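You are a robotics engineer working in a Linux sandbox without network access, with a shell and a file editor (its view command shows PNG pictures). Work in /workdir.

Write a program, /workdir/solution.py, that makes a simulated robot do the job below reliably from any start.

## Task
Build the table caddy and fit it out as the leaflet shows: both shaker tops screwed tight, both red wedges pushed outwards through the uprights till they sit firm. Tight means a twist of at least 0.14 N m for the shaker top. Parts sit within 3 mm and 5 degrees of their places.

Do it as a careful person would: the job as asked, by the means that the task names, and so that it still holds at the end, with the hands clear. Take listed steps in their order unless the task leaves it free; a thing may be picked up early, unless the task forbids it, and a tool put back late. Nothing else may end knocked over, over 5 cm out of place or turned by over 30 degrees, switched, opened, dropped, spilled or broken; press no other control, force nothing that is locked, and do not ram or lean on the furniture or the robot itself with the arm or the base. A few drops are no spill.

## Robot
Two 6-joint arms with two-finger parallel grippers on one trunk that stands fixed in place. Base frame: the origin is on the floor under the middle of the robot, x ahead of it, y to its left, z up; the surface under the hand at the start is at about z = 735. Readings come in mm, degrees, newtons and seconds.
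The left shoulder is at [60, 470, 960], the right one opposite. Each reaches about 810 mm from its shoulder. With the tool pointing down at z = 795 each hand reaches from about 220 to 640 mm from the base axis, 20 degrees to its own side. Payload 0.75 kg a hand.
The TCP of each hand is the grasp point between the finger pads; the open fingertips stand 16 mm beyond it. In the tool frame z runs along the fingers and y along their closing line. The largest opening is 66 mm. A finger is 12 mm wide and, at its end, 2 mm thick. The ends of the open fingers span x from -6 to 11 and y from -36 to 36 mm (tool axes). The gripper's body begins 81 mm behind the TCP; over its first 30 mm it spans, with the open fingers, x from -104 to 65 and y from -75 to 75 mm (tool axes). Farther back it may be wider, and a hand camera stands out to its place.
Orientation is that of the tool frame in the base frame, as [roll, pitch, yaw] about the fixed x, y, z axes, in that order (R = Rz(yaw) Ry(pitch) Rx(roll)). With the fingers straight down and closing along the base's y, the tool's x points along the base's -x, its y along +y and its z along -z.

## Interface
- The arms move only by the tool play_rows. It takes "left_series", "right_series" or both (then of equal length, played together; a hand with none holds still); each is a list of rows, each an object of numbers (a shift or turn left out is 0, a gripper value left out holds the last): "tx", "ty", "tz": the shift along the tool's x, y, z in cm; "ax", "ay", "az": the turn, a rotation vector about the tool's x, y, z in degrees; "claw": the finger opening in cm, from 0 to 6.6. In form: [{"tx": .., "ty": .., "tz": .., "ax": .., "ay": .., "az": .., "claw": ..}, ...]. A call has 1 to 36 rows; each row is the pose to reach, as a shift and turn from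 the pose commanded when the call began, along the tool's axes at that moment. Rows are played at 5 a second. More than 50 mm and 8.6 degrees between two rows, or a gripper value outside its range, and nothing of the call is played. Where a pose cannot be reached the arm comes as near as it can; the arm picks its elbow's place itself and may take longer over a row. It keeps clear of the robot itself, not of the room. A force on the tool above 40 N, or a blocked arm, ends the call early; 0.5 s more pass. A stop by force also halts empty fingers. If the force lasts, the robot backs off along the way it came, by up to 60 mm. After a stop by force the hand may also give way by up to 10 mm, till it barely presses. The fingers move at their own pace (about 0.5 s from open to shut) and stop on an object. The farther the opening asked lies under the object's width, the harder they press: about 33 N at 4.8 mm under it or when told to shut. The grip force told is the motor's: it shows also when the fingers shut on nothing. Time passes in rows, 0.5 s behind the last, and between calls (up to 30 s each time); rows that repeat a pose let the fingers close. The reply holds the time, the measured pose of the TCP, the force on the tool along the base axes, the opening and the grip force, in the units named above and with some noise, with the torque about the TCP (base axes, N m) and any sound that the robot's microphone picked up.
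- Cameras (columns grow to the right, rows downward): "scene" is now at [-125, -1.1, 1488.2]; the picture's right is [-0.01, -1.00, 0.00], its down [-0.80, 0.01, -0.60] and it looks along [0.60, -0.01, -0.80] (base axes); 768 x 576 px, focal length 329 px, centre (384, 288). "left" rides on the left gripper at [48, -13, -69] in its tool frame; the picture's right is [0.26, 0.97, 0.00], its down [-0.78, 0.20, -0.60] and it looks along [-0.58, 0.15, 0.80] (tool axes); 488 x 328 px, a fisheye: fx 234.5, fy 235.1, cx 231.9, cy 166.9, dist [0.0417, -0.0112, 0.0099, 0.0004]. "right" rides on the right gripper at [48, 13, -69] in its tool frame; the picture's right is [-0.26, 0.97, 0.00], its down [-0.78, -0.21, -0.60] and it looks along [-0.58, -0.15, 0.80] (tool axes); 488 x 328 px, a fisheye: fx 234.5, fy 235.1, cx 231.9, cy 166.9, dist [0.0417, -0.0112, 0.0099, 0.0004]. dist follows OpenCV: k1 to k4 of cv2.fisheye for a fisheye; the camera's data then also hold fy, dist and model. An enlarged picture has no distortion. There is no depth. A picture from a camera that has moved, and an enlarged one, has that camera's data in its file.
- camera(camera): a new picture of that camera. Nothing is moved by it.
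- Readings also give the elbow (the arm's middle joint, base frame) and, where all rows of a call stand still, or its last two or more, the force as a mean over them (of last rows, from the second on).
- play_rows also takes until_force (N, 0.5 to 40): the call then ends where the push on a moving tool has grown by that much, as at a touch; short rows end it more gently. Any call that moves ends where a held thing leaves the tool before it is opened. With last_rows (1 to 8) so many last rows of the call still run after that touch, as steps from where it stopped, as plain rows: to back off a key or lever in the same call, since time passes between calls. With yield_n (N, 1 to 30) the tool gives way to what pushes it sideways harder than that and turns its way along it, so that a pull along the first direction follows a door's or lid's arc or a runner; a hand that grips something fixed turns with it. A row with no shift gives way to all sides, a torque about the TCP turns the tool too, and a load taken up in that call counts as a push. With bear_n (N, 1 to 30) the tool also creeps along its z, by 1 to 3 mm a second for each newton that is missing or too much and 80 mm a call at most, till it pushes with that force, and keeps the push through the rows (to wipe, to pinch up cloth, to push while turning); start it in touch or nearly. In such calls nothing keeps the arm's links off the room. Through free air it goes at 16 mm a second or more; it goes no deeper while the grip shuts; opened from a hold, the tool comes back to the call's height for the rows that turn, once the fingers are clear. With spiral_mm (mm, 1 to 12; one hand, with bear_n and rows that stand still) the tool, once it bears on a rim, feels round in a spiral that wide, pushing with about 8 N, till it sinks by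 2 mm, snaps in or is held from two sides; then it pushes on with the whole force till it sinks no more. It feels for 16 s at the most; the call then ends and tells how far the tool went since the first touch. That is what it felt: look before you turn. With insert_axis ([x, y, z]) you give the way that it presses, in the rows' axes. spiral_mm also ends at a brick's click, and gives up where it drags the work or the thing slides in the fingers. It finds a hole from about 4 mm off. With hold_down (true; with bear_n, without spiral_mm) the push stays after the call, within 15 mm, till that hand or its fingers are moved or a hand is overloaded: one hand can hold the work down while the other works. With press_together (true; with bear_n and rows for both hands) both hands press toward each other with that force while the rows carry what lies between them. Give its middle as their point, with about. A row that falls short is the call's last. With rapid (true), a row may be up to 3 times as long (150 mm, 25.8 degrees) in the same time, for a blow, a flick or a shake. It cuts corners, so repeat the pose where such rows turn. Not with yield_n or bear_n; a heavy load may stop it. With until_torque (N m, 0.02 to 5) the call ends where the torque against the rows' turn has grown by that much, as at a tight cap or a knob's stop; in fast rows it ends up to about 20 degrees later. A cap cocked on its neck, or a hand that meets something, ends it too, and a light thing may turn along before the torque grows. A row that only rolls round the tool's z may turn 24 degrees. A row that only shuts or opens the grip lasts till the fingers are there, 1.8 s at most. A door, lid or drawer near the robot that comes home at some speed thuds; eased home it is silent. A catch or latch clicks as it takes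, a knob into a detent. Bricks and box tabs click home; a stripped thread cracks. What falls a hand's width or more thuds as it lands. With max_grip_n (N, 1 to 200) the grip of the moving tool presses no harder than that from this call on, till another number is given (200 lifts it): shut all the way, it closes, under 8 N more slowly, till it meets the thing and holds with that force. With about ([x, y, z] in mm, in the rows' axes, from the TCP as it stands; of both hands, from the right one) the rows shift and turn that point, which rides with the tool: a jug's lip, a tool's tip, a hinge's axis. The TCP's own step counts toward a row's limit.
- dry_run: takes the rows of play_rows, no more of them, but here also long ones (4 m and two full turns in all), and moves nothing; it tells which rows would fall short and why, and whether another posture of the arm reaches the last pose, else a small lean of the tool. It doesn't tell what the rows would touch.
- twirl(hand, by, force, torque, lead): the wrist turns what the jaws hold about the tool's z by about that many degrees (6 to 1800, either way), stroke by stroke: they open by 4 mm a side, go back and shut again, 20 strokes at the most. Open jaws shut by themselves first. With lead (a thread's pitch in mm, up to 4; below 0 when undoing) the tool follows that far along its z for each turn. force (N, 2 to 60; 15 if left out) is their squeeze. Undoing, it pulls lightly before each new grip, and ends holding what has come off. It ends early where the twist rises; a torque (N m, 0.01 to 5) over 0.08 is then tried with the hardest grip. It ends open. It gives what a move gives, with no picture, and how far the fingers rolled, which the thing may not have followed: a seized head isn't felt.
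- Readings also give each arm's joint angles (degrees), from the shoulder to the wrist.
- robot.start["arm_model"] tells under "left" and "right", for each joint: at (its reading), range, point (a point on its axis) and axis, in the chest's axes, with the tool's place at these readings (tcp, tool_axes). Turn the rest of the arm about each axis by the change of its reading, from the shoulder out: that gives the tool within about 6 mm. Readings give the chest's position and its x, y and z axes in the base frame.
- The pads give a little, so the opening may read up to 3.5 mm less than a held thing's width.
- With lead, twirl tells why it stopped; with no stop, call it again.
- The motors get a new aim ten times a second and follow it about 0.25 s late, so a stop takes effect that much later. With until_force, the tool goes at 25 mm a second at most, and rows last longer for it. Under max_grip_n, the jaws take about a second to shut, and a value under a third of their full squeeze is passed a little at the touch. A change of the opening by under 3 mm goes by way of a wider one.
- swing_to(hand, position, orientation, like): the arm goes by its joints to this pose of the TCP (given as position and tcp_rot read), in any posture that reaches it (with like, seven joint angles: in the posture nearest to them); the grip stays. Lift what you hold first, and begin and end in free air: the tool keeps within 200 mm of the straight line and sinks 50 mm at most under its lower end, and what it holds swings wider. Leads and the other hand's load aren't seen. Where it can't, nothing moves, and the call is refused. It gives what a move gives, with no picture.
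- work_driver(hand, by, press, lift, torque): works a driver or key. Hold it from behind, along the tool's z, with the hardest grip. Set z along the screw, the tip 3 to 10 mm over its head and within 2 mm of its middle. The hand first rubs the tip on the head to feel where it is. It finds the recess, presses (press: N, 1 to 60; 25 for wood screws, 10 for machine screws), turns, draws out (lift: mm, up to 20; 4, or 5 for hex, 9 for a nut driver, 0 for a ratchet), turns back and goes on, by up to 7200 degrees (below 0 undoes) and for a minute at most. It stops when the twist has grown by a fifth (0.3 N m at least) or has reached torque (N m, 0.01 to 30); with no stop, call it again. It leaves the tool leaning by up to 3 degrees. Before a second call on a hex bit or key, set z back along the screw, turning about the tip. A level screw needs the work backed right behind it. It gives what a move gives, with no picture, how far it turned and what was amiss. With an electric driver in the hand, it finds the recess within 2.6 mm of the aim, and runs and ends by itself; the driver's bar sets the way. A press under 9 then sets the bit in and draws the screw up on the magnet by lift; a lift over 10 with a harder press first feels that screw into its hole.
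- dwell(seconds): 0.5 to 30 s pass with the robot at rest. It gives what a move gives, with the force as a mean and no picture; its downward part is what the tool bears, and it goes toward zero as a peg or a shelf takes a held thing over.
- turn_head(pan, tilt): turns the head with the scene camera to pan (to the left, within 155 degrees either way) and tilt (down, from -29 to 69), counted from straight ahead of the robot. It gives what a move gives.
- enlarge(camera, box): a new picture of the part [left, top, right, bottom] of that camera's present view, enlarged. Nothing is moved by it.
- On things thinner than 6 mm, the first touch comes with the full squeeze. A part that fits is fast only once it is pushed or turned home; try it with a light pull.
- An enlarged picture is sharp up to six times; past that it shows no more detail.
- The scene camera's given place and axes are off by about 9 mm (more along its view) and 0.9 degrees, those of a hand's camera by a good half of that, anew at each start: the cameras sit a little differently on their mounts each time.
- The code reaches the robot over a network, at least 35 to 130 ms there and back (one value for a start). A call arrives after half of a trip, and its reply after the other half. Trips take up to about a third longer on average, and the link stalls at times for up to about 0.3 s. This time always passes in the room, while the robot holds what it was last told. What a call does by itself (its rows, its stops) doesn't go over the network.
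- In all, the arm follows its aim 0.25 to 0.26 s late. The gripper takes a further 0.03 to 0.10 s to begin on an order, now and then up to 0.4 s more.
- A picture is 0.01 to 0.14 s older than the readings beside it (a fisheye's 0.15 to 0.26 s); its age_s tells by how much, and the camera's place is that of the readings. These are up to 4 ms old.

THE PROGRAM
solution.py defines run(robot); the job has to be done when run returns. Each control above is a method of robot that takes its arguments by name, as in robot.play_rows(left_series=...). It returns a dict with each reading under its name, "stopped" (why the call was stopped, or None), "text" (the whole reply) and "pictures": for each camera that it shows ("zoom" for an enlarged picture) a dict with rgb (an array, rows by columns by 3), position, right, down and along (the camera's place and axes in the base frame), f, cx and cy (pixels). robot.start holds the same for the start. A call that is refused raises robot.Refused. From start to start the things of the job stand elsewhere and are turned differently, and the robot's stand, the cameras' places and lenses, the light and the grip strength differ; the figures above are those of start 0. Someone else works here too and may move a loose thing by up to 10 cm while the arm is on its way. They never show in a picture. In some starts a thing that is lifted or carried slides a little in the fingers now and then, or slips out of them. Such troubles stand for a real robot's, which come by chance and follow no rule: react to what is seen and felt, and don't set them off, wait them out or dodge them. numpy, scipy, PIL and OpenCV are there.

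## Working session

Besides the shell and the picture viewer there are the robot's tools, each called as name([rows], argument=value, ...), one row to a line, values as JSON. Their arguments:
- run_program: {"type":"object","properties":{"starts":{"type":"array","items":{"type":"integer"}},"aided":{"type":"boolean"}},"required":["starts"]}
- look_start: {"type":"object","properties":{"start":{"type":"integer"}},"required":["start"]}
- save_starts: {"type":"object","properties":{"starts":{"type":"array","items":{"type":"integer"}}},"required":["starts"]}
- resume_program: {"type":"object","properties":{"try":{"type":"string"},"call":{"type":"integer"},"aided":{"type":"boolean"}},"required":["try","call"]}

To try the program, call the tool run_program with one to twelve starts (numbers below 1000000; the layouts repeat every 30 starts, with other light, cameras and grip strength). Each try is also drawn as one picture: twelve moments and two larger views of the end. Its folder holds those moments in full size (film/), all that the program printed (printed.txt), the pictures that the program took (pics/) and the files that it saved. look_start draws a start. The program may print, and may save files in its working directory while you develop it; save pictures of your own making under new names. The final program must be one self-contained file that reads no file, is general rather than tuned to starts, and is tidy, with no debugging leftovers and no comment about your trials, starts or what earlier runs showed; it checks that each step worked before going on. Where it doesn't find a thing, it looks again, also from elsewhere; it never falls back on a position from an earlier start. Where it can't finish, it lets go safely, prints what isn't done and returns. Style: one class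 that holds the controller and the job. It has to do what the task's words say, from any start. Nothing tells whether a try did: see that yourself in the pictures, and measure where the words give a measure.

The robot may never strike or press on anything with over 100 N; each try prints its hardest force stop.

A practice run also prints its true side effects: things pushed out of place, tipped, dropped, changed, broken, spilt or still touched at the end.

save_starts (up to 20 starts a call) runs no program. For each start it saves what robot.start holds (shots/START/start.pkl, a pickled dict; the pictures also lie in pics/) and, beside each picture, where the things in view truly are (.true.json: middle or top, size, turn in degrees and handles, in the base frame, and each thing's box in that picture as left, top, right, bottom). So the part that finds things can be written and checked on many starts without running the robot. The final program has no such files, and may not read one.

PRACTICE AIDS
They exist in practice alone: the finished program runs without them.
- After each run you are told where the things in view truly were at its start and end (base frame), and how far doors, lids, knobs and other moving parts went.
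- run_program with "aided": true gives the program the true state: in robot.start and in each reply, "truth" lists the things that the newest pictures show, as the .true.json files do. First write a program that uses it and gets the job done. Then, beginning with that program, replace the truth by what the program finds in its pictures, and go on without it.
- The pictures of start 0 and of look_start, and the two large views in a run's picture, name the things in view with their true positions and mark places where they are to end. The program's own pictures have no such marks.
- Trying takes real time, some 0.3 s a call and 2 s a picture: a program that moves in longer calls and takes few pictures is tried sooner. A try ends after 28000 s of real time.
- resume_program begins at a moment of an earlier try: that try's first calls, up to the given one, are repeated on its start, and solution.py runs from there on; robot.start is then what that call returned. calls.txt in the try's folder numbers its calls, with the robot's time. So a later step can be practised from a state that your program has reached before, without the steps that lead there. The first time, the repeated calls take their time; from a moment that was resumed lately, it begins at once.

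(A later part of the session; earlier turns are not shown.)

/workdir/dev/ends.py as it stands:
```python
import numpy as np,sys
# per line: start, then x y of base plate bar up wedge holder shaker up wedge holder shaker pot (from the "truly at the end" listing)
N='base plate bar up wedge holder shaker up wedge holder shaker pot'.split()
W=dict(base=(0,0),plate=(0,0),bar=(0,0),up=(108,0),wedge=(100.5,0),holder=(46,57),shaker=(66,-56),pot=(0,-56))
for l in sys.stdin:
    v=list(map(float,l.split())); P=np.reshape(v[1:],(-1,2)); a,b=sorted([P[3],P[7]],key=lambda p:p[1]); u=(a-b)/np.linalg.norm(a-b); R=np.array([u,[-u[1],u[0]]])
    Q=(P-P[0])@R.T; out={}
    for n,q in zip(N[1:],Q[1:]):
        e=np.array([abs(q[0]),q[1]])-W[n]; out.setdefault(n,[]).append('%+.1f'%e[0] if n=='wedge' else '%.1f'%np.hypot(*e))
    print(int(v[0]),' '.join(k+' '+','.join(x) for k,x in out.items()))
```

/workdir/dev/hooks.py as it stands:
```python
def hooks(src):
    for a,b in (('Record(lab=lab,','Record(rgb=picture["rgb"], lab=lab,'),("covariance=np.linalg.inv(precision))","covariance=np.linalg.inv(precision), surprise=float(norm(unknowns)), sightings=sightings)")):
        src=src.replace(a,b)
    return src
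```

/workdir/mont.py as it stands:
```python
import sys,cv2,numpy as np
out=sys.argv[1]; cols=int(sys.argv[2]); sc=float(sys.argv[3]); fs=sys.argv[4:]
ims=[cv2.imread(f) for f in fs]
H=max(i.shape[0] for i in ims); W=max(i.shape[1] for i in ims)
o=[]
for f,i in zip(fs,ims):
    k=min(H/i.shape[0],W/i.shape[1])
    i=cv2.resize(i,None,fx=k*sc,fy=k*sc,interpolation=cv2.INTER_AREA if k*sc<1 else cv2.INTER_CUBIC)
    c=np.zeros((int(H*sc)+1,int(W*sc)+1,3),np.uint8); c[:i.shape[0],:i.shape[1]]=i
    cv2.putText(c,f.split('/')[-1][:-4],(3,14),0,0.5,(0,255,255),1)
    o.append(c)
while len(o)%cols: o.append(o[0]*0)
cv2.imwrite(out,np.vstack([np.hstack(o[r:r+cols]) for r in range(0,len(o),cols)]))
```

run_program(starts=[112,113,114,115,116,117,118,119,120,121,122,123])

```text
start 112: the program ran to its end; ended at 1478 s after 966 calls; force stops 0; side effects: none; picture: runs/039_start112/film.png
truly, at the start (base frame, mm): caddy base middle [504.0, 7.0, 743.0], turned -88.0 degrees; pierced plate middle [515.0, 300.0, 755.0], turned -90.0 degrees; handle bar middle [337.0, -17.0, 742.0], turned 100.0 degrees; dark upright middle [570.0, -210.0, 852.0], turned -90.0 degrees; red wedge middle [706.0, -321.0, 743.0], turned -133.0 degrees; lacquered holder middle [317.0, 262.0, 794.0], turned 158.0 degrees; spice shaker middle [360.0, -417.0, 772.0], turned 94.0 degrees; dark upright middle [570.0, -290.0, 852.0], turned -90.0 degrees; red wedge middle [434.0, -426.0, 743.0], turned -116.0 degrees; lacquered holder middle [441.0, 507.0, 794.0], turned -71.0 degrees; spice shaker middle [569.0, -412.0, 772.0], turned 163.0 degrees; toothpick pot middle [443.0, -215.0, 766.0], turned 55.0 degrees; shaker top middle [647.0, -94.0, 743.0], turned 177.0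 degrees; shaker top middle [368.0, -334.0, 743.0], turned -126.0 degrees
truly, at the end (base frame, mm): caddy base middle [396.0, -18.0, 743.0], turned -86.0 degrees; pierced plate middle [397.0, -18.0, 785.0], turned -86.0 degrees; handle bar middle [397.0, -18.0, 928.0], turned -85.0 degrees; dark upright middle [405.0, -125.0, 850.0], turned 95.0 degrees; red wedge middle [405.0, -119.0, 943.0], turned -86.0 degrees; lacquered holder middle [457.0, -58.0, 810.0], turned -176.0 degrees; spice shaker middle [336.0, 44.0, 788.0], turned -51.0 degrees; dark upright middle [388.0, 90.0, 850.0], turned -85.0 degrees; red wedge middle [389.0, 84.0, 943.0], turned 94.0 degrees; lacquered holder middle [450.0, 33.0, 810.0], turned 94.0 degrees; spice shaker middle [345.0, -88.0, 788.0], turned -43.0 degrees; toothpick pot middle [341.0, -22.0, 782.0], turned 31.0 degrees; shaker top middle [336.0, 44.0, 823.0], turned -100.0 degrees; shaker top middle [345.0, -88.0, 823.0], turned 47.0 degrees
right wedge: the right wedge does not sit right
right wedge: the right arm's goal is out of reach
The caddy is built and fitted out.

start 113: the program ran to its end; ended at 1371 s after 887 calls; force stops 0; side effects: none; picture: runs/039_start113/film.png
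truly, at the start (base frame, mm): caddy base middle [521.0, -29.0, 743.0], turned -90.0 degrees; pierced plate middle [515.0, 250.0, 755.0], turned -90.0 degrees; handle bar middle [305.0, 2.0, 742.0], turned -86.0 degrees; dark upright middle [570.0, -260.0, 852.0], turned -90.0 degrees; red wedge middle [472.0, -337.0, 743.0], turned -84.0 degrees; lacquered holder middle [332.0, 209.0, 794.0], turned -125.0 degrees; spice shaker middle [376.0, -335.0, 772.0], turned -135.0 degrees; dark upright middle [570.0, -340.0, 852.0], turned -90.0 degrees; red wedge middle [675.0, -261.0, 743.0], turned 126.0 degrees; lacquered holder middle [335.0, 359.0, 794.0], turned 67.0 degrees; spice shaker middle [684.0, -343.0, 772.0], turned -72.0 degrees; toothpick pot middle [756.0, -305.0, 766.0], turned 62.0 degrees; shaker top middle [476.0, -522.0, 743.0], turned 40.0 degrees; shaker top middle [389.0, -430.0, 743.0], turned -143.0 degrees
truly, at the end (base frame, mm): caddy base middle [405.0, -28.0, 743.0], turned -88.0 degrees; pierced plate middle [405.0, -28.0, 785.0], turned -89.0 degrees; handle bar middle [406.0, -29.0, 928.0], turned 92.0 degrees; dark upright middle [409.0, -136.0, 850.0], turned -88.0 degrees; red wedge middle [403.0, 73.0, 944.0], turned 90.0 degrees; lacquered holder middle [464.0, -72.0, 810.0], turned -89.0 degrees; spice shaker middle [348.0, 37.0, 788.0], turned -62.0 degrees; dark upright middle [402.0, 79.0, 850.0], turned -88.0 degrees; red wedge middle [409.0, -131.0, 943.0], turned -89.0 degrees; lacquered holder middle [462.0, 20.0, 810.0], turned 1.0 degrees; spice shaker middle [351.0, -94.0, 788.0], turned 170.0 degrees; toothpick pot middle [350.0, -29.0, 782.0], turned -2.0 degrees; shaker top middle [351.0, -94.0, 823.0], turned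 -91.0 degrees; shaker top middle [348.0, 37.0, 823.0], turned -105.0 degrees
drawing the base near: the handle bar is not where it was
The caddy is built and fitted out.

start 114: the program ran to its end; ended at 1398 s after 920 calls; force stops 0; side effects: none; picture: runs/039_start114/film.png
truly, at the start (base frame, mm): caddy base middle [493.0, -116.0, 743.0], turned -92.0 degrees; pierced plate middle [515.0, 200.0, 755.0], turned -90.0 degrees; handle bar middle [330.0, -105.0, 742.0], turned -85.0 degrees; dark upright middle [570.0, -310.0, 852.0], turned -90.0 degrees; red wedge middle [549.0, -537.0, 743.0], turned 166.0 degrees; lacquered holder middle [339.0, 124.0, 794.0], turned -146.0 degrees; spice shaker middle [384.0, -405.0, 772.0], turned -48.0 degrees; dark upright middle [570.0, -390.0, 852.0], turned -90.0 degrees; red wedge middle [500.0, -318.0, 743.0], turned -95.0 degrees; lacquered holder middle [348.0, 366.0, 794.0], turned 40.0 degrees; spice shaker middle [656.0, -254.0, 772.0], turned 80.0 degrees; toothpick pot middle [650.0, -471.0, 766.0], turned -145.0 degrees; shaker top middle [711.0, -380.0, 743.0], turned -104.0 degrees; shaker top middle [391.0, -317.0, 743.0], turned -85.0 degrees
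truly, at the end (base frame, mm): caddy base middle [398.0, -69.0, 743.0], turned -91.0 degrees; pierced plate middle [398.0, -69.0, 785.0], turned -91.0 degrees; handle bar middle [398.0, -70.0, 928.0], turned -91.0 degrees; dark upright middle [399.0, 39.0, 850.0], turned -91.0 degrees; red wedge middle [396.0, -171.0, 943.0], turned -91.0 degrees; lacquered holder middle [454.0, -23.0, 810.0], turned 179.0 degrees; spice shaker middle [342.0, -2.0, 788.0], turned -173.0 degrees; dark upright middle [396.0, -177.0, 850.0], turned -91.0 degrees; red wedge middle [400.0, 33.0, 943.0], turned 89.0 degrees; lacquered holder middle [453.0, -115.0, 810.0], turned -91.0 degrees; spice shaker middle [341.0, -133.0, 788.0], turned -161.0 degrees; toothpick pot middle [341.0, -68.0, 782.0], turned 95.0 degrees; shaker top middle [341.0, -133.0, 823.0], turned -16.0 degrees; shaker top middle [342.0, -2.0, 823.0], turned -66.0 degrees
right wedge: the wedge is not where it was
The caddy is built and fitted out.

start 115: the program ran to its end; ended at 1464 s after 935 calls; force stops 0; side effects: none; picture: runs/039_start115/film.png
truly, at the start (base frame, mm): caddy base middle [526.0, 11.0, 743.0], turned -99.0 degrees; pierced plate middle [515.0, 300.0, 755.0], turned -90.0 degrees; handle bar middle [336.0, 7.0, 742.0], turned -90.0 degrees; dark upright middle [570.0, -210.0, 852.0], turned -90.0 degrees; red wedge middle [476.0, -253.0, 743.0], turned -166.0 degrees; lacquered holder middle [322.0, 220.0, 794.0], turned 72.0 degrees; spice shaker middle [528.0, -475.0, 772.0], turned 38.0 degrees; dark upright middle [570.0, -290.0, 852.0], turned -90.0 degrees; red wedge middle [495.0, -395.0, 743.0], turned -128.0 degrees; lacquered holder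 middle [344.0, 339.0, 794.0], turned -66.0 degrees; spice shaker middle [670.0, -184.0, 772.0], turned 5.0 degrees; toothpick pot middle [384.0, -509.0, 766.0], turned -20.0 degrees; shaker top middle [265.0, -112.0, 743.0], turned -141.0 degrees; shaker top middle [401.0, -295.0, 743.0], turned -20.0 degrees
truly, at the end (base frame, mm): caddy base middle [401.0, -23.0, 743.0], turned -86.0 degrees; pierced plate middle [401.0, -23.0, 785.0], turned -86.0 degrees; handle bar middle [402.0, -24.0, 928.0], turned 94.0 degrees; dark upright middle [409.0, -131.0, 850.0], turned -86.0 degrees; red wedge middle [409.0, -125.0, 943.0], turned -86.0 degrees; lacquered holder middle [462.0, -64.0, 810.0], turned 94.0 degrees; spice shaker middle [341.0, 40.0, 788.0], turned -19.0 degrees; dark upright middle [394.0, 84.0, 850.0], turned -86.0 degrees; red wedge middle [395.0, 78.0, 943.0], turned 94.0 degrees; lacquered holder middle [455.0, 27.0, 810.0], turned 94.0 degrees; spice shaker middle [350.0, -92.0, 788.0], turned 57.0 degrees; toothpick pot middle [345.0, -26.0, 782.0], turned -31.0 degrees; shaker top middle [350.0, -92.0, 823.0], turned 146.0 degrees; shaker top middle [341.0, 40.0, 823.0], turned -60.0 degrees
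The caddy is built and fitted out.

start 116: the program ran to its end; ended at 1395 s after 906 calls; force stops 0; side effects: none; picture: runs/039_start116/film.png
truly, at the start (base frame, mm): caddy base middle [520.0, -26.0, 743.0], turned -179.0 degrees; pierced plate middle [515.0, 300.0, 755.0], turned -90.0 degrees; handle bar middle [337.0, 22.0, 742.0], turned 88.0 degrees; dark upright middle [570.0, -210.0, 852.0], turned -90.0 degrees; red wedge middle [304.0, -366.0, 743.0], turned -85.0 degrees; lacquered holder middle [305.0, 232.0, 794.0], turned 178.0 degrees; spice shaker middle [357.0, -276.0, 772.0], turned -136.0 degrees; dark upright middle [570.0, -290.0, 852.0], turned -90.0 degrees; red wedge middle [319.0, -466.0, 743.0], turned 62.0 degrees; lacquered holder middle [351.0, 431.0, 794.0], turned 45.0 degrees; spice shaker middle [486.0, -258.0, 772.0], turned -93.0 degrees; toothpick pot middle [540.0, -478.0, 766.0], turned -16.0 degrees; shaker top middle [416.0, -188.0, 743.0], turned -101.0 degrees; shaker top middle [473.0, -408.0, 743.0], turned -133.0 degrees
truly, at the end (base frame, mm): caddy base middle [399.0, -21.0, 743.0], turned -87.0 degrees; pierced plate middle [400.0, -21.0, 785.0], turned -87.0 degrees; handle bar middle [400.0, -21.0, 928.0], turned -88.0 degrees; dark upright middle [404.0, -129.0, 850.0], turned -88.0 degrees; red wedge middle [395.0, 81.0, 943.0], turned 92.0 degrees; lacquered holder middle [458.0, -64.0, 810.0], turned 3.0 degrees; spice shaker middle [340.0, 42.0, 788.0], turned -27.0 degrees; dark upright middle [394.0, 87.0, 850.0], turned -87.0 degrees; red wedge middle [404.0, -123.0, 943.0], turned -88.0 degrees; lacquered holder middle [454.0, 28.0, 810.0], turned 93.0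 degrees; spice shaker middle [347.0, -89.0, 788.0], turned -40.0 degrees; toothpick pot middle [344.0, -23.0, 782.0], turned 134.0 degrees; shaker top middle [340.0, 42.0, 823.0], turned -4.0 degrees; shaker top middle [347.0, -89.0, 823.0], turned -18.0 degrees
toothpick pot: the toothpick pot is not where it was
The caddy is built and fitted out.

start 117: the program ran to its end; ended at 1525 s after 981 calls; force stops 0; side effects: none; picture: runs/039_start117/film.png
truly, at the start (base frame, mm): caddy base middle [523.0, 25.0, 743.0], turned -66.0 degrees; pierced plate middle [515.0, 350.0, 755.0], turned -90.0 degrees; handle bar middle [335.0, 50.0, 742.0], turned -90.0 degrees; dark upright middle [570.0, -160.0, 852.0], turned -90.0 degrees; red wedge middle [683.0, -385.0, 743.0], turned -24.0 degrees; lacquered holder middle [342.0, 258.0, 794.0], turned -144.0 degrees; spice shaker middle [536.0, -431.0, 772.0], turned 113.0 degrees; dark upright middle [570.0, -240.0, 852.0], turned -90.0 degrees; red wedge middle [509.0, -189.0, 743.0], turned 128.0 degrees; lacquered holder middle [337.0, 436.0, 794.0], turned 179.0 degrees; spice shaker middle [346.0, -384.0, 772.0], turned 60.0 degrees; toothpick pot middle [551.0, -344.0, 766.0], turned 100.0 degrees; shaker top middle [287.0, -193.0, 743.0], turned -114.0 degrees; shaker top middle [272.0, -88.0, 743.0], turned 90.0 degrees
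truly, at the end (base frame, mm): caddy base middle [400.0, -18.0, 743.0], turned -88.0 degrees; pierced plate middle [400.0, -18.0, 785.0], turned -88.0 degrees; handle bar middle [400.0, -18.0, 928.0], turned 92.0 degrees; dark upright middle [404.0, -126.0, 850.0], turned -88.0 degrees; red wedge middle [404.0, -120.0, 943.0], turned -88.0 degrees; lacquered holder middle [455.0, 30.0, 810.0], turned 2.0 degrees; spice shaker middle [342.0, 47.0, 788.0], turned -39.0 degrees; dark upright middle [396.0, 90.0, 850.0], turned -88.0 degrees; red wedge middle [396.0, 85.0, 943.0], turned 91.0 degrees; lacquered holder middle [459.0, -62.0, 810.0], turned -178.0 degrees; spice shaker middle [347.0, -84.0, 788.0], turned 6.0 degrees; toothpick pot middle [344.0, -19.0, 782.0], turned -110.0 degrees; shaker top middle [347.0, -84.0, 823.0], turned 155.0 degrees; shaker top middle [342.0, 47.0, 823.0], turned 110.0 degrees
right holder: the holder is not where it was
The caddy is built and fitted out.

start 118: the program ran to its end; ended at 1422 s after 938 calls; force stops 0; side effects: none; picture: runs/039_start118/film.png
truly, at the start (base frame, mm): caddy base middle [522.0, -35.0, 743.0], turned 166.0 degrees; pierced plate middle [515.0, 300.0, 755.0], turned -90.0 degrees; handle bar middle [313.0, 14.0, 742.0], turned 97.0 degrees; dark upright middle [570.0, -210.0, 852.0], turned -90.0 degrees; red wedge middle [384.0, -234.0, 743.0], turned -161.0 degrees; lacquered holder middle [324.0, 230.0, 794.0], turned -158.0 degrees; spice shaker middle [677.0, -435.0, 772.0], turned 95.0 degrees; dark upright middle [570.0, -290.0, 852.0], turned -90.0 degrees; red wedge middle [402.0, -278.0, 743.0], turned 163.0 degrees; lacquered holder middle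 [343.0, 367.0, 794.0], turned 36.0 degrees; spice shaker middle [408.0, -415.0, 772.0], turned 120.0 degrees; toothpick pot middle [284.0, -187.0, 766.0], turned 87.0 degrees; shaker top middle [314.0, -421.0, 743.0], turned 49.0 degrees; shaker top middle [335.0, -336.0, 743.0], turned 150.0 degrees
truly, at the end (base frame, mm): caddy base middle [406.0, -19.0, 743.0], turned -88.0 degrees; pierced plate middle [407.0, -19.0, 785.0], turned -88.0 degrees; handle bar middle [406.0, -19.0, 928.0], turned -88.0 degrees; dark upright middle [410.0, -127.0, 850.0], turned -88.0 degrees; red wedge middle [410.0, -120.0, 944.0], turned -88.0 degrees; lacquered holder middle [465.0, -63.0, 810.0], turned 92.0 degrees; spice shaker middle [353.0, -85.0, 788.0], turned -99.0 degrees; dark upright middle [402.0, 89.0, 850.0], turned -88.0 degrees; red wedge middle [403.0, 83.0, 943.0], turned 92.0 degrees; lacquered holder middle [461.0, 29.0, 810.0], turned 2.0 degrees; spice shaker middle [349.0, 46.0, 788.0], turned -32.0 degrees; toothpick pot middle [350.0, -20.0, 782.0], turned 108.0 degrees; shaker top middle [353.0, -85.0, 823.0], turned 105.0 degrees; shaker top middle [349.0, 46.0, 823.0], turned 88.0 degrees
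left shaker top: the shaker top is not where it was
handle bar: the right arm stopped: stopped in row 12 (right hand): the held thing left the tool; the commanded pose is now the measured one
The caddy is built and fitted out.

start 119: the program ran to its end; ended at 1552 s after 958 calls; force stops 0; side effects: none; picture: runs/039_start119/film.png
truly, at the start (base frame, mm): caddy base middle [529.0, -55.0, 743.0], turned 179.0 degrees; pierced plate middle [515.0, 300.0, 755.0], turned -90.0 degrees; handle bar middle [512.0, 113.0, 742.0], turned -173.0 degrees; dark upright middle [570.0, -210.0, 852.0], turned -90.0 degrees; red wedge middle [498.0, -401.0, 743.0], turned -87.0 degrees; lacquered holder middle [349.0, 223.0, 794.0], turned 93.0 degrees; spice shaker middle [330.0, -254.0, 772.0], turned -176.0 degrees; dark upright middle [570.0, -290.0, 852.0], turned -90.0 degrees; red wedge middle [319.0, -392.0, 743.0], turned -139.0 degrees; lacquered holder middle [334.0, 323.0, 794.0], turned 151.0 degrees; spice shaker middle [446.0, -292.0, 772.0], turned 114.0 degrees; toothpick pot middle [562.0, -414.0, 766.0], turned 124.0 degrees; shaker top middle [444.0, -221.0, 743.0], turned -91.0 degrees; shaker top middle [645.0, -217.0, 743.0], turned -68.0 degrees
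truly, at the end (base frame, mm): caddy base middle [400.0, -19.0, 743.0], turned -87.0 degrees; pierced plate middle [400.0, -19.0, 785.0], turned -87.0 degrees; handle bar middle [400.0, -19.0, 928.0], turned 93.0 degrees; dark upright middle [406.0, -127.0, 850.0], turned -87.0 degrees; red wedge middle [405.0, -121.0, 944.0], turned -86.0 degrees; lacquered holder middle [460.0, -63.0, 810.0], turned 93.0 degrees; spice shaker middle [341.0, 44.0, 788.0], turned -77.0 degrees; dark upright middle [394.0, 88.0, 850.0], turned -87.0 degrees; red wedge middle [394.0, 81.0, 944.0], turned 93.0 degrees; lacquered holder middle [455.0, 29.0, 810.0], turned -177.0 degrees; spice shaker middle [348.0, -88.0, 788.0], turned 26.0 degrees; toothpick pot middle [344.0, -22.0, 782.0], turned -83.0 degrees; shaker top middle [341.0, 44.0, 823.0], turned -77.0 degrees; shaker top middle [348.0, -88.0, 823.0], turned -118.0 degrees
drawing the base near: the base is not where it was
The caddy is built and fitted out.

start 120: the program ran to its end; ended at 1447 s after 924 calls; force stops 0; side effects: none; picture: runs/039_start120/film.png
truly, at the start (base frame, mm): caddy base middle [587.0, -61.0, 743.0], turned -90.0 degrees; pierced plate middle [565.0, 250.0, 755.0], turned -90.0 degrees; handle bar middle [423.0, -51.0, 742.0], turned -91.0 degrees; dark upright middle [620.0, -260.0, 852.0], turned -90.0 degrees; red wedge middle [525.0, -382.0, 743.0], turned 33.0 degrees; lacquered holder middle [407.0, 280.0, 794.0], turned 86.0 degrees; spice shaker middle [628.0, -562.0, 772.0], turned -108.0 degrees; dark upright middle [620.0, -340.0, 852.0], turned -90.0 degrees; red wedge middle [406.0, -504.0, 743.0], turned -125.0 degrees; lacquered holder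 middle [399.0, 405.0, 794.0], turned 159.0 degrees; spice shaker middle [445.0, -294.0, 772.0], turned 180.0 degrees; toothpick pot middle [428.0, -438.0, 766.0], turned 24.0 degrees; shaker top middle [526.0, -270.0, 743.0], turned 98.0 degrees; shaker top middle [369.0, -270.0, 743.0], turned -23.0 degrees
truly, at the end (base frame, mm): caddy base middle [415.0, -28.0, 743.0], turned -92.0 degrees; pierced plate middle [416.0, -28.0, 785.0], turned -92.0 degrees; handle bar middle [415.0, -29.0, 928.0], turned 88.0 degrees; dark upright middle [412.0, -136.0, 850.0], turned -91.0 degrees; red wedge middle [412.0, -131.0, 943.0], turned -92.0 degrees; lacquered holder middle [473.0, 15.0, 810.0], turned -92.0 degrees; spice shaker middle [361.0, 39.0, 788.0], turned 131.0 degrees; dark upright middle [419.0, 79.0, 850.0], turned -92.0 degrees; red wedge middle [419.0, 73.0, 944.0], turned 87.0 degrees; lacquered holder middle [471.0, -77.0, 810.0], turned -2.0 degrees; spice shaker middle [358.0, -92.0, 788.0], turned 135.0 degrees; toothpick pot middle [359.0, -27.0, 782.0], turned 12.0 degrees; shaker top middle [358.0, -92.0, 823.0], turned -33.0 degrees; shaker top middle [361.0, 39.0, 823.0], turned -12.0 degrees
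left holder: the left holder does not sit right
right shaker: the shaker is not where it was
The caddy is built and fitted out.

start 121: the program ran to its end; ended at 1581 s after 997 calls; force stops 0; side effects: none; picture: runs/039_start121/film.png
truly, at the start (base frame, mm): caddy base middle [491.0, 106.0, 743.0], turned -99.0 degrees; pierced plate middle [515.0, 400.0, 755.0], turned -90.0 degrees; handle bar middle [335.0, 100.0, 742.0], turned -90.0 degrees; dark upright middle [570.0, -110.0, 852.0], turned -90.0 degrees; red wedge middle [290.0, -290.0, 743.0], turned 44.0 degrees; lacquered holder middle [311.0, 373.0, 794.0], turned -163.0 degrees; spice shaker middle [385.0, -177.0, 772.0], turned 52.0 degrees; dark upright middle [570.0, -190.0, 852.0], turned -90.0 degrees; red wedge middle [496.0, -94.0, 743.0], turned 96.0 degrees; lacquered holder middle [335.0, 535.0, 794.0], turned -79.0 degrees; spice shaker middle [513.0, -313.0, 772.0], turned 61.0 degrees; toothpick pot middle [491.0, -234.0, 766.0], turned -168.0 degrees; shaker top middle [266.0, 89.0, 743.0], turned -56.0 degrees; shaker top middle [499.0, -167.0, 743.0], turned -121.0 degrees
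truly, at the end (base frame, mm): caddy base middle [406.0, -19.0, 743.0], turned -86.0 degrees; pierced plate middle [406.0, -18.0, 785.0], turned -87.0 degrees; handle bar middle [406.0, -19.0, 928.0], turned 94.0 degrees; dark upright middle [413.0, -126.0, 850.0], turned -86.0 degrees; red wedge middle [413.0, -120.0, 944.0], turned -86.0 degrees; lacquered holder middle [466.0, -60.0, 810.0], turned 4.0 degrees; spice shaker middle [345.0, 45.0, 788.0], turned -168.0 degrees; dark upright middle [399.0, 89.0, 850.0], turned -86.0 degrees; red wedge middle [399.0, 83.0, 943.0], turned 94.0 degrees; lacquered holder middle [460.0, 32.0, 810.0], turned 4.0 degrees; spice shaker middle [353.0, -87.0, 788.0], turned 76.0 degrees; toothpick pot middle [350.0, -21.0, 782.0], turned -26.0 degrees; shaker top middle [345.0, 45.0, 823.0], turned -59.0 degrees; shaker top middle [353.0, -87.0, 823.0], turned 110.0 degrees
The caddy is built and fitted out.

start 122: the program ran to its end; ended at 1408 s after 889 calls; force stops 0; side effects: none; picture: runs/039_start122/film.png
truly, at the start (base frame, mm): caddy base middle [457.0, -4.0, 743.0], turned -11.0 degrees; pierced plate middle [465.0, 300.0, 755.0], turned -90.0 degrees; handle bar middle [229.0, -36.0, 742.0], turned 93.0 degrees; dark upright middle [520.0, -210.0, 852.0], turned -90.0 degrees; red wedge middle [348.0, -434.0, 743.0], turned -71.0 degrees; lacquered holder middle [290.0, 257.0, 794.0], turned -178.0 degrees; spice shaker middle [616.0, -321.0, 772.0], turned 138.0 degrees; dark upright middle [520.0, -290.0, 852.0], turned -90.0 degrees; red wedge middle [539.0, -380.0, 743.0], turned 153.0 degrees; lacquered holder middle [300.0, 454.0, 794.0], turned 170.0 degrees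; spice shaker middle [346.0, -327.0, 772.0], turned -36.0 degrees; toothpick pot middle [329.0, -236.0, 766.0], turned 45.0 degrees; shaker top middle [259.0, -461.0, 743.0], turned 41.0 degrees; shaker top middle [498.0, -441.0, 743.0], turned 27.0 degrees
truly, at the end (base frame, mm): caddy base middle [401.0, -16.0, 743.0], turned -86.0 degrees; pierced plate middle [402.0, -15.0, 785.0], turned -86.0 degrees; handle bar middle [401.0, -16.0, 928.0], turned -86.0 degrees; dark upright middle [408.0, -123.0, 850.0], turned -86.0 degrees; red wedge middle [395.0, 85.0, 944.0], turned 93.0 degrees; lacquered holder middle [454.0, 35.0, 810.0], turned -86.0 degrees; spice shaker middle [341.0, 48.0, 788.0], turned -66.0 degrees; dark upright middle [394.0, 92.0, 850.0], turned -86.0 degrees; red wedge middle [408.0, -118.0, 943.0], turned -85.0 degrees; lacquered holder middle [462.0, -57.0, 810.0], turned 4.0 degrees; spice shaker middle [351.0, -84.0, 788.0], turned -130.0 degrees; toothpick pot middle [345.0, -18.0, 782.0], turned 20.0 degrees; shaker top middle [341.0, 48.0, 823.0], turned 7.0 degrees; shaker top middle [351.0, -84.0, 823.0], turned 157.0 degrees
The caddy is built and fitted out.

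start 123: the program ran to its end; ended at 1561 s after 986 calls; force stops 0; side effects: none; picture: runs/039_start123/film.png
truly, at the start (base frame, mm): caddy base middle [526.0, -109.0, 743.0], turned 13.0 degrees; pierced plate middle [515.0, 200.0, 755.0], turned -90.0 degrees; handle bar middle [337.0, -96.0, 742.0], turned -89.0 degrees; dark upright middle [570.0, -310.0, 852.0], turned -90.0 degrees; red wedge middle [324.0, -332.0, 743.0], turned 42.0 degrees; lacquered holder middle [323.0, 126.0, 794.0], turned -86.0 degrees; spice shaker middle [647.0, -301.0, 772.0], turned -87.0 degrees; dark upright middle [570.0, -390.0, 852.0], turned -90.0 degrees; red wedge middle [470.0, -370.0, 743.0], turned 145.0 degrees; lacquered holder middle [325.0, 271.0, 794.0], turned -87.0 degrees; spice shaker middle [403.0, -482.0, 772.0], turned -21.0 degrees; toothpick pot middle [484.0, -282.0, 766.0], turned -150.0 degrees; shaker top middle [402.0, -310.0, 743.0], turned 177.0 degrees; shaker top middle [487.0, -558.0, 743.0], turned 119.0 degrees
truly, at the end (base frame, mm): caddy base middle [407.0, -72.0, 743.0], turned 88.0 degrees; pierced plate middle [408.0, -72.0, 785.0], turned -92.0 degrees; handle bar middle [408.0, -72.0, 928.0], turned 88.0 degrees; dark upright middle [412.0, 36.0, 850.0], turned -92.0 degrees; red wedge middle [404.0, -174.0, 943.0], turned -92.0 degrees; lacquered holder middle [466.0, -27.0, 810.0], turned -2.0 degrees; spice shaker middle [350.0, -135.0, 788.0], turned -69.0 degrees; dark upright middle [404.0, -180.0, 850.0], turned -92.0 degrees; red wedge middle [412.0, 30.0, 943.0], turned 87.0 degrees; lacquered holder middle [462.0, -119.0, 810.0], turned 178.0 degrees; spice shaker middle [354.0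, -3.0, 788.0], turned 161.0 degrees; toothpick pot middle [352.0, -69.0, 782.0], turned -59.0 degrees; shaker top middle [350.0, -135.0, 823.0], turned 73.0 degrees; shaker top middle [354.0, -3.0, 823.0], turned 118.0 degrees
The caddy is built and fitted out.
```

```bash
cd /workdir; python3 dev/ends.py <<'E'
112 396 -18 397 -18 397 -18 405 -125 405 -119 457 -58 336 44 388 90 389 84 450 33 345 -88 341 -22
113 405 -28 405 -28 406 -29 409 -136 403 73 464 -72 348 37 402 79 409 -131 462 20 351 -94 350 -29
114 398 -69 398 -69 398 -70 399 39 396 -171 454 -23 342 -2 396 -177 400 33 453 -115 341 -133 341 -68
115 401 -23 401 -23 402 -24 409 -131 409 -125 462 -64 341 40 394 84 395 78 455 27 350 -92 345 -26
116 399 -21 400 -21 400 -21 404 -129 395 81 458 -64 340 42 394 87 404 -123 454 28 347 -89 344 -23
117 400 -18 400 -18 400 -18 404 -126 404 -120 455 30 342 47 396 90 396 85 459 -62 347 -84 344 -19
118 406 -19 407 -19 406 -19 410 -127 410 -120 465 -63 353 -85 402 89 403 83 461 29 349 46 350 -20
119 400 -19 400 -19 400 -19 406 -127 405 -121 460 -63 341 44 394 88 394 81 455 29 348 -88 344 -22
120 415 -28 416 -28 415 -29 412 -136 412 -131 473 15 361 39 419 79 419 73 471 -77 358 -92 359 -27
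121 406 -19 406 -18 406 -19 413 -126 413 -120 466 -60 345 45 399 89 399 83 460 32 353 -87 350 -21
122 401 -16 402 -15 401 -16 408 -123 395 85 454 35 341 48 394 92 408 -118 462 -57 351 -84 345 -18
123 407 -72 408 -72 408 -72 412 36 404 -174 466 -27 350 -135 404 -180 412 30 462 -119 354 -3 352 -69
E
for s in $(seq 112 123); do ls runs/039_start$s/pics/*.png | sort -t/ -k4 -n | tail -12 | head -1; done > /tmp/l.txt; python3 mont.py pics/m.png 4 0.4 $(cat /tmp/l.txt)
```

```text
112 plate 1.0 bar 1.0 up 0.8,0.6 wedge +0.9,+1.7 holder 1.5,1.0 shaker 1.2,0.4 pot 0.9
113 plate 0.0 bar 1.4 up 0.5,1.1 wedge +0.5,+2.6 holder 0.5,1.5 shaker 1.4,1.8 pot 1.3
114 plate 0.0 bar 1.0 up 0.5,0.5 wedge +1.5,+1.5 holder 1.8,1.6 shaker 0.9,1.2 pot 1.0
115 plate 0.0 bar 1.4 up 0.5,0.9 wedge +1.8,+0.7 holder 1.3,0.4 shaker 1.2,0.8 pot 0.9
116 plate 1.0 bar 1.0 up 0.1,0.1 wedge +1.6,+1.6 holder 0.3,0.5 shaker 0.3,1.0 pot 1.1
117 plate 0.0 bar 0.0 up 0.1,0.1 wedge +1.6,+2.6 holder 0.3,0.4 shaker 1.2,2.1 pot 1.1
118 plate 1.0 bar 0.0 up 0.1,0.1 wedge +0.6,+1.5 holder 0.4,0.3 shaker 2.1,1.8 pot 1.1
119 plate 0.0 bar 0.0 up 0.2,0.8 wedge +1.6,-0.3 holder 1.4,1.3 shaker 0.6,0.2 pot 0.1
120 plate 1.0 bar 1.0 up 0.5,1.1 wedge +2.5,+0.6 holder 1.2,1.3 shaker 0.8,1.1 pot 0.8
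121 plate 1.0 bar 0.0 up 0.8,0.2 wedge +0.7,+1.7 holder 1.2,1.4 shaker 2.0,2.1 pot 1.6
122 plate 1.4 bar 0.0 up 0.8,0.2 wedge +0.7,+1.7 holder 1.7,1.6 shaker 1.8,2.2 pot 1.6
123 plate 1.0 bar 1.0 up 1.0,1.0 wedge +1.5,+1.6 holder 1.2,1.1 shaker 1.7,1.1 pot 1.3
```

View /workdir/pics/m.png

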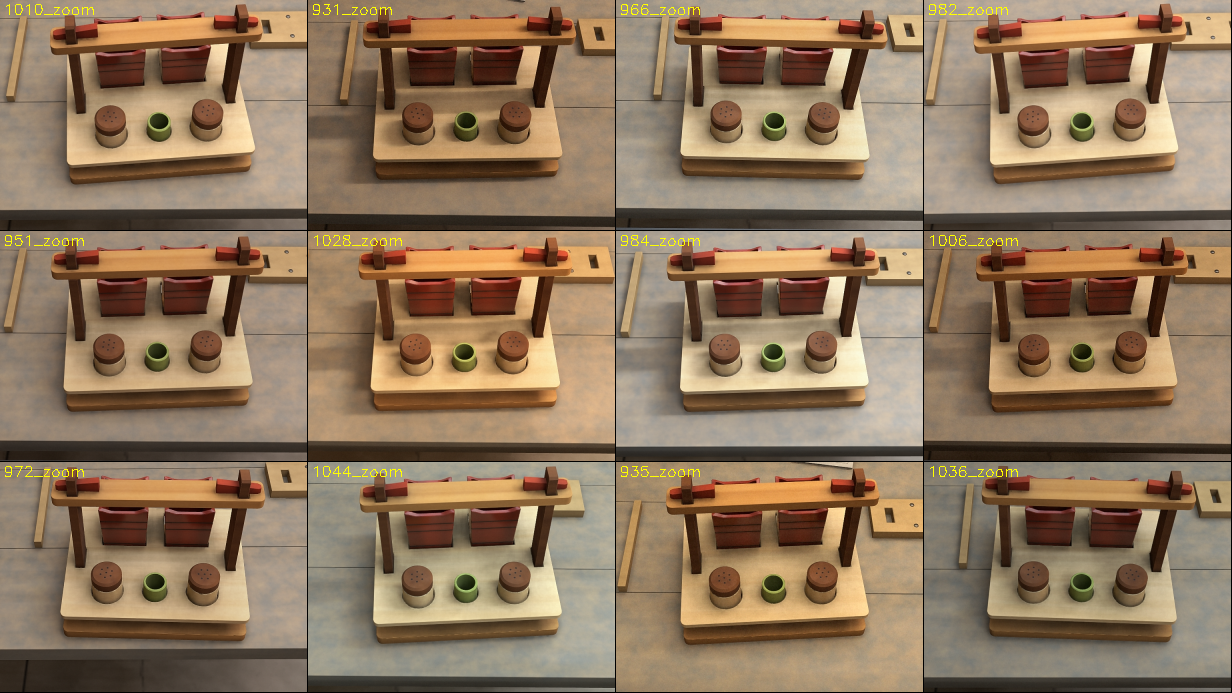

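```bash
cd /workdir && tail -150 runs/039_start112/calls.txt | cut -c1-110 | awk '{printf "%s:%s ", $1, substr($4,1,4); if (NF>4) printf "<%s> ", $0}'; echo; grep -n "left the tool\|stopped" runs/039_start118/calls.txt | cut -c1-200
```

```text
817:enla 818:enla 819:play 820:play 821:enla 822:enla 823:play 824:play 825:play 826:play 827:play 828:enla 829:enla 830:play 831:enla 832:enla 833:play 834:enla 835:enla 836:play 837:play 838:play 839:enla 840:enla 841:play 842:play 843:play 844:enla 845:enla 846:play 847:play 848:enla 849:enla 850:play 851:enla 852:enla 853:enla 854:enla 855:enla 856:enla 857:enla 858:enla 859:enla 860:enla 861:enla 862:enla 863:enla 864:enla 865:play 866:enla 867:enla 868:play 869:play 870:play 871:play 872:play 873:enla 874:enla 875:play 876:enla 877:enla 878:play 879:play 880:play 881:play 882:play 883:play 884:play 885:play 886:enla 887:enla 888:enla 889:enla 890:enla 891:enla 892:enla 893:enla 894:enla 895:enla 896:enla 897:play 898:enla 899:enla 900:play 901:play 902:play 903:play 904:play 905:play 906:play 907:play 908:play 909:play 910:play 911:play 912:enla 913:enla 914:enla 915:enla 916:enla 917:enla 918:play 919:play 920:enla 921:enla 922:play 923:play 924:play 925:play 926:play 927:play 928:play 929:enla 930:enla 931:play 932:enla 933:enla 934:play 935:play 936:enla 937:enla 938:play 939:enla 940:enla 941:play 942:play 943:play 944:play 945:play 946:play 947:play 948:play 949:play 950:play 951:play 952:enla 953:enla 954:play 955:enla 956:enla 957:enla 958:enla 959:enla 960:enla 961:enla 962:enla 963:enla 964:enla 965:enla 966:enla 
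```

```bash
cd /workdir && python3 - <<'E'
import glob
def pics(run):
    P=sorted(glob.glob(f'runs/{run}/pics/*_zoom.png'),key=lambda x:int(x.split('/')[-1].split('_')[0]))
    C=[int(l.split()[0]) for l in open(f'runs/{run}/calls.txt') if 'enlarge' in l]
    assert len(P)==len(C),(len(P),len(C)); return dict(zip(C,P))
p=pics('039_start112')
open('/tmp/l.txt','w').write(' '.join(p[c] for c in (828,829,834,835,844,845,848,849,866,867,873,874)))
E
python3 mont.py pics/m.png 4 0.5 $(cat /tmp/l.txt)
```

```text
(no output)
```

View /workdir/pics/m.png

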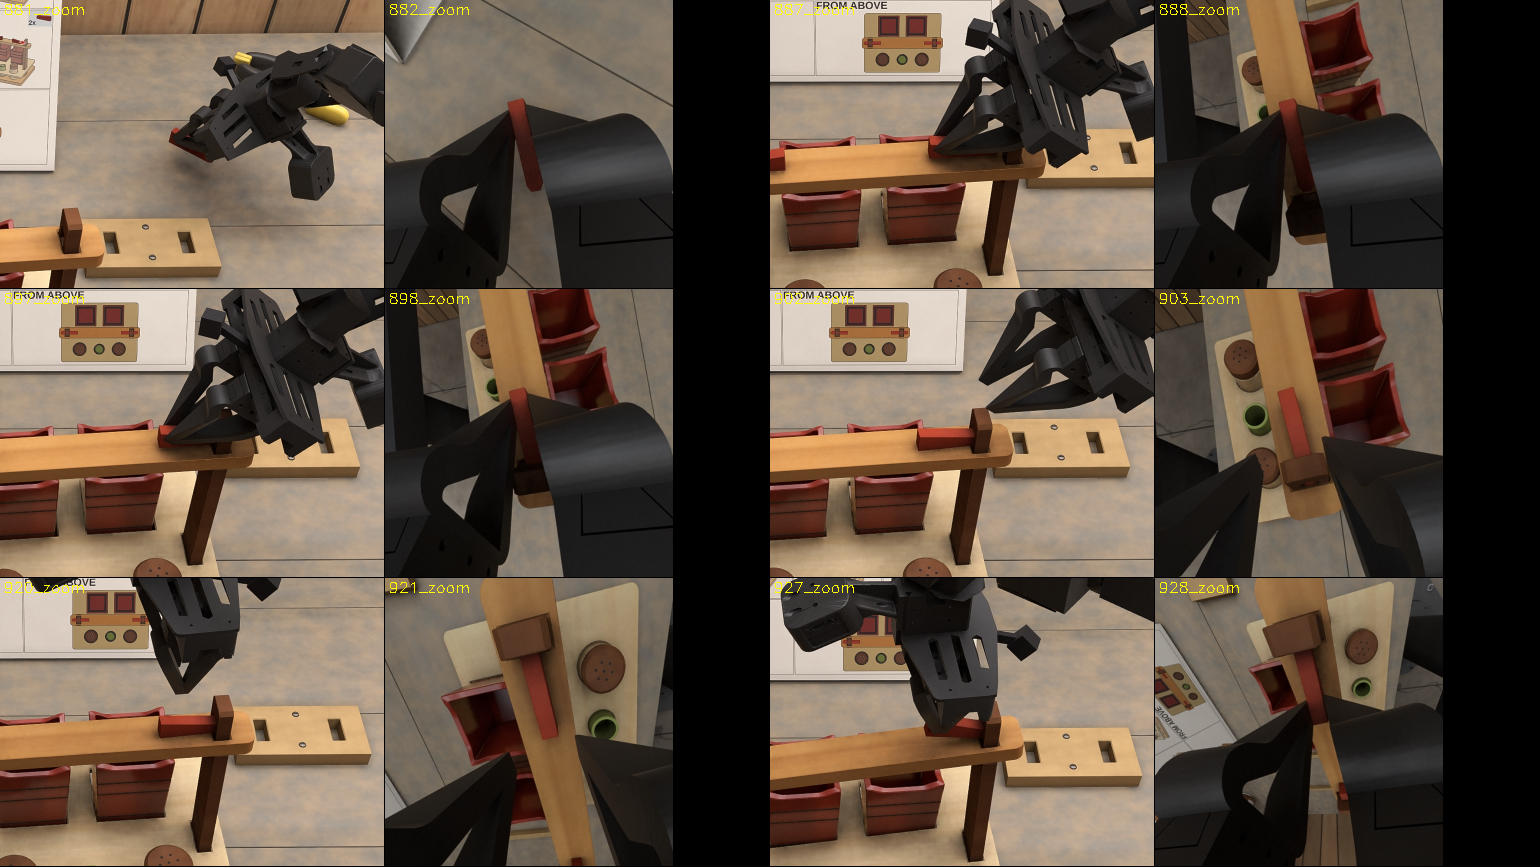

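```bash
cd /workdir && export OMP_NUM_THREADS=1; grep -h "enrol .* wedge" runs/03[357]_*/printed.txt | sed 's/.*\[ *\([0-9.]*\) .*/\1/' | sort -n | tr '\n' ' '; echo; sed -n '/^def stage/,/^def /p;/^class Off/,/^def /p' dev/lib.py | cut -c1-220 | head -40; cat dev/fake.py | cut -c1-220
```

```text
0.5 1. 1. 1.2 1.4 1.6 1.6 1.6 1.6 1.7 1.8 1.9 2. 2. 2.1 2.3 2.3 2.3 2.3 2.3 2.4 2.4 2.4 2.5 2.5 2.6 2.6 2.6 2.6 2.6 2.7 2.7 2.8 2.9 2.9 3. 3. 3.1 3.1 3.7 3.7 3.7 4. 4. 4.1 4.2 4.3 4.3 4.4 4.6 4.6 4.6 4.8 4.9 5. 5.3 5.3 5.7 6.4 6.6 7.1 7.8 8.5 8.5 9. 10.4 11.6 13.6 
def stage(c,n):
    c.things=layout(n); p=c.all_of(PLATE)[0].pose
    rack=new_thing(RACK,shift(p[0,3]+55,p[1,3]-550,TABLE)@turn(Z,-90)); c.things.append(rack)
    c.table.pose=rack.pose@turn(Z,90)@shift(40,250,0); c.fixtures+=[(BACK_OF_TABLE,c.table.pose),(BATTENS,p)]
    for a in c.arms.values():
        a.joints=c.solve(a,shift(300,700*SIDE[a.hand],1080)@DOWN); s=SIDE[a.hand]
        a.mount=camera_pose(dict(right=[0.26*s,.97,0],down=[-.78,.2*s,-.6],along=[-.58,.15*s,.8],position=[48,-13*s,-69]))
    c.scene=camera_pose(dict(right=[0,-1,0],down=[-.743,0,-.669],along=[.669,0,-.743],position=[-121,0,1494]))
    c.base,=c.all_of(BASE); c.missing=[]; c.surveyed=True
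    for a in c.arms.values(): a.fixes=[0]*7
    return c
_spy=open('/workdir/dev/spy.py').read(); exec(_spy[:_spy.index("np.set_printoptions")])
class Off(Caddy):
class Off(Caddy):
    def __init__(s): super().__init__(Record(Refused=KeyboardInterrupt,start=None))
    def __init__(s): super().__init__(Record(Refused=KeyboardInterrupt,start=None))
    def note(s,r): pass
    def note(s,r): pass
def state(run,n,s=None):
def state(run,n,s=None):
exec(open('/workdir/dev/lib.py').read())
import traceback
class Fake(Off):
    reply={h+k:v for h in SIDE for k,v in (('_ft_torque',[0,0,0]),('_grasp_force',2))}
    def drive(s,arm,path,opening=None,free=True,forces=0):
        if opening is not None: arm.width=opening
        s.rows+=len(path); arm.joints=path[-1]
        if arm.load is not None: arm.load.pose=s.tool(arm)@arm.grip
    def set_opening(s,arm,o): arm.width=o if o else arm.plan.width
    def sight(s,*a,**k): return True
    def review(s): pass
    def sight_load(s,*a,**k): return True
    def take_hold(s,t,plan):
        s.out.append('%s%s%d'%(plan.arm.hand[0].upper(),t.kind.name.split()[-1][:2],round((180-lean(plan.hold))/10))); super().take_hold(t,plan)
    def set_aside(s,*a): s.out.append('*'); super().set_aside(*a)
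    def plan_way(s):
        t=time.time(); way=super().plan_way(); way is None or s.out.append('(%d,%d,%d %.0fs)'%(way[-1][0,3],way[-1][1,3],heading(way[-1]),time.time()-t)); return way
    def tighten(s,*a): super().tighten(*a); return True
    def regrip(s,arm,path): arm.joints=path[0]
    def drive_wedge(s,st): super().drive_wedge(st); s.occupant(st).fast=True
    def route(s,*a):
        r=super().route(*a)
        if r is None: s.out.append('!')
        return r
    def release(s,arm):
        t=arm.load; super().release(arm)
        if t and t.kind not in (BASE,WEDGE): t.pose=shift(0,0,2)@t.pose
    def recover(s):
        e=sys.exc_info()[1]; raise ValueError('%r %s'%(e,[f.name for f in traceback.extract_tb(e.__traceback__)][1:]))
import builtins
for n in eval(sys.argv[1]):
    c=stage(Fake(),n); c.rows=0; c.out=[]; t0=time.time(); print=lambda *a:0
    try: c.work()
    except ValueError as e: c.out.append('\n   FAIL %s'%e)
    builtins.print(n,' '.join(c.out).replace('* ','*').replace('0/','' ),c.rows,'%.0fs'%(time.time()-t0),flush=True)
```

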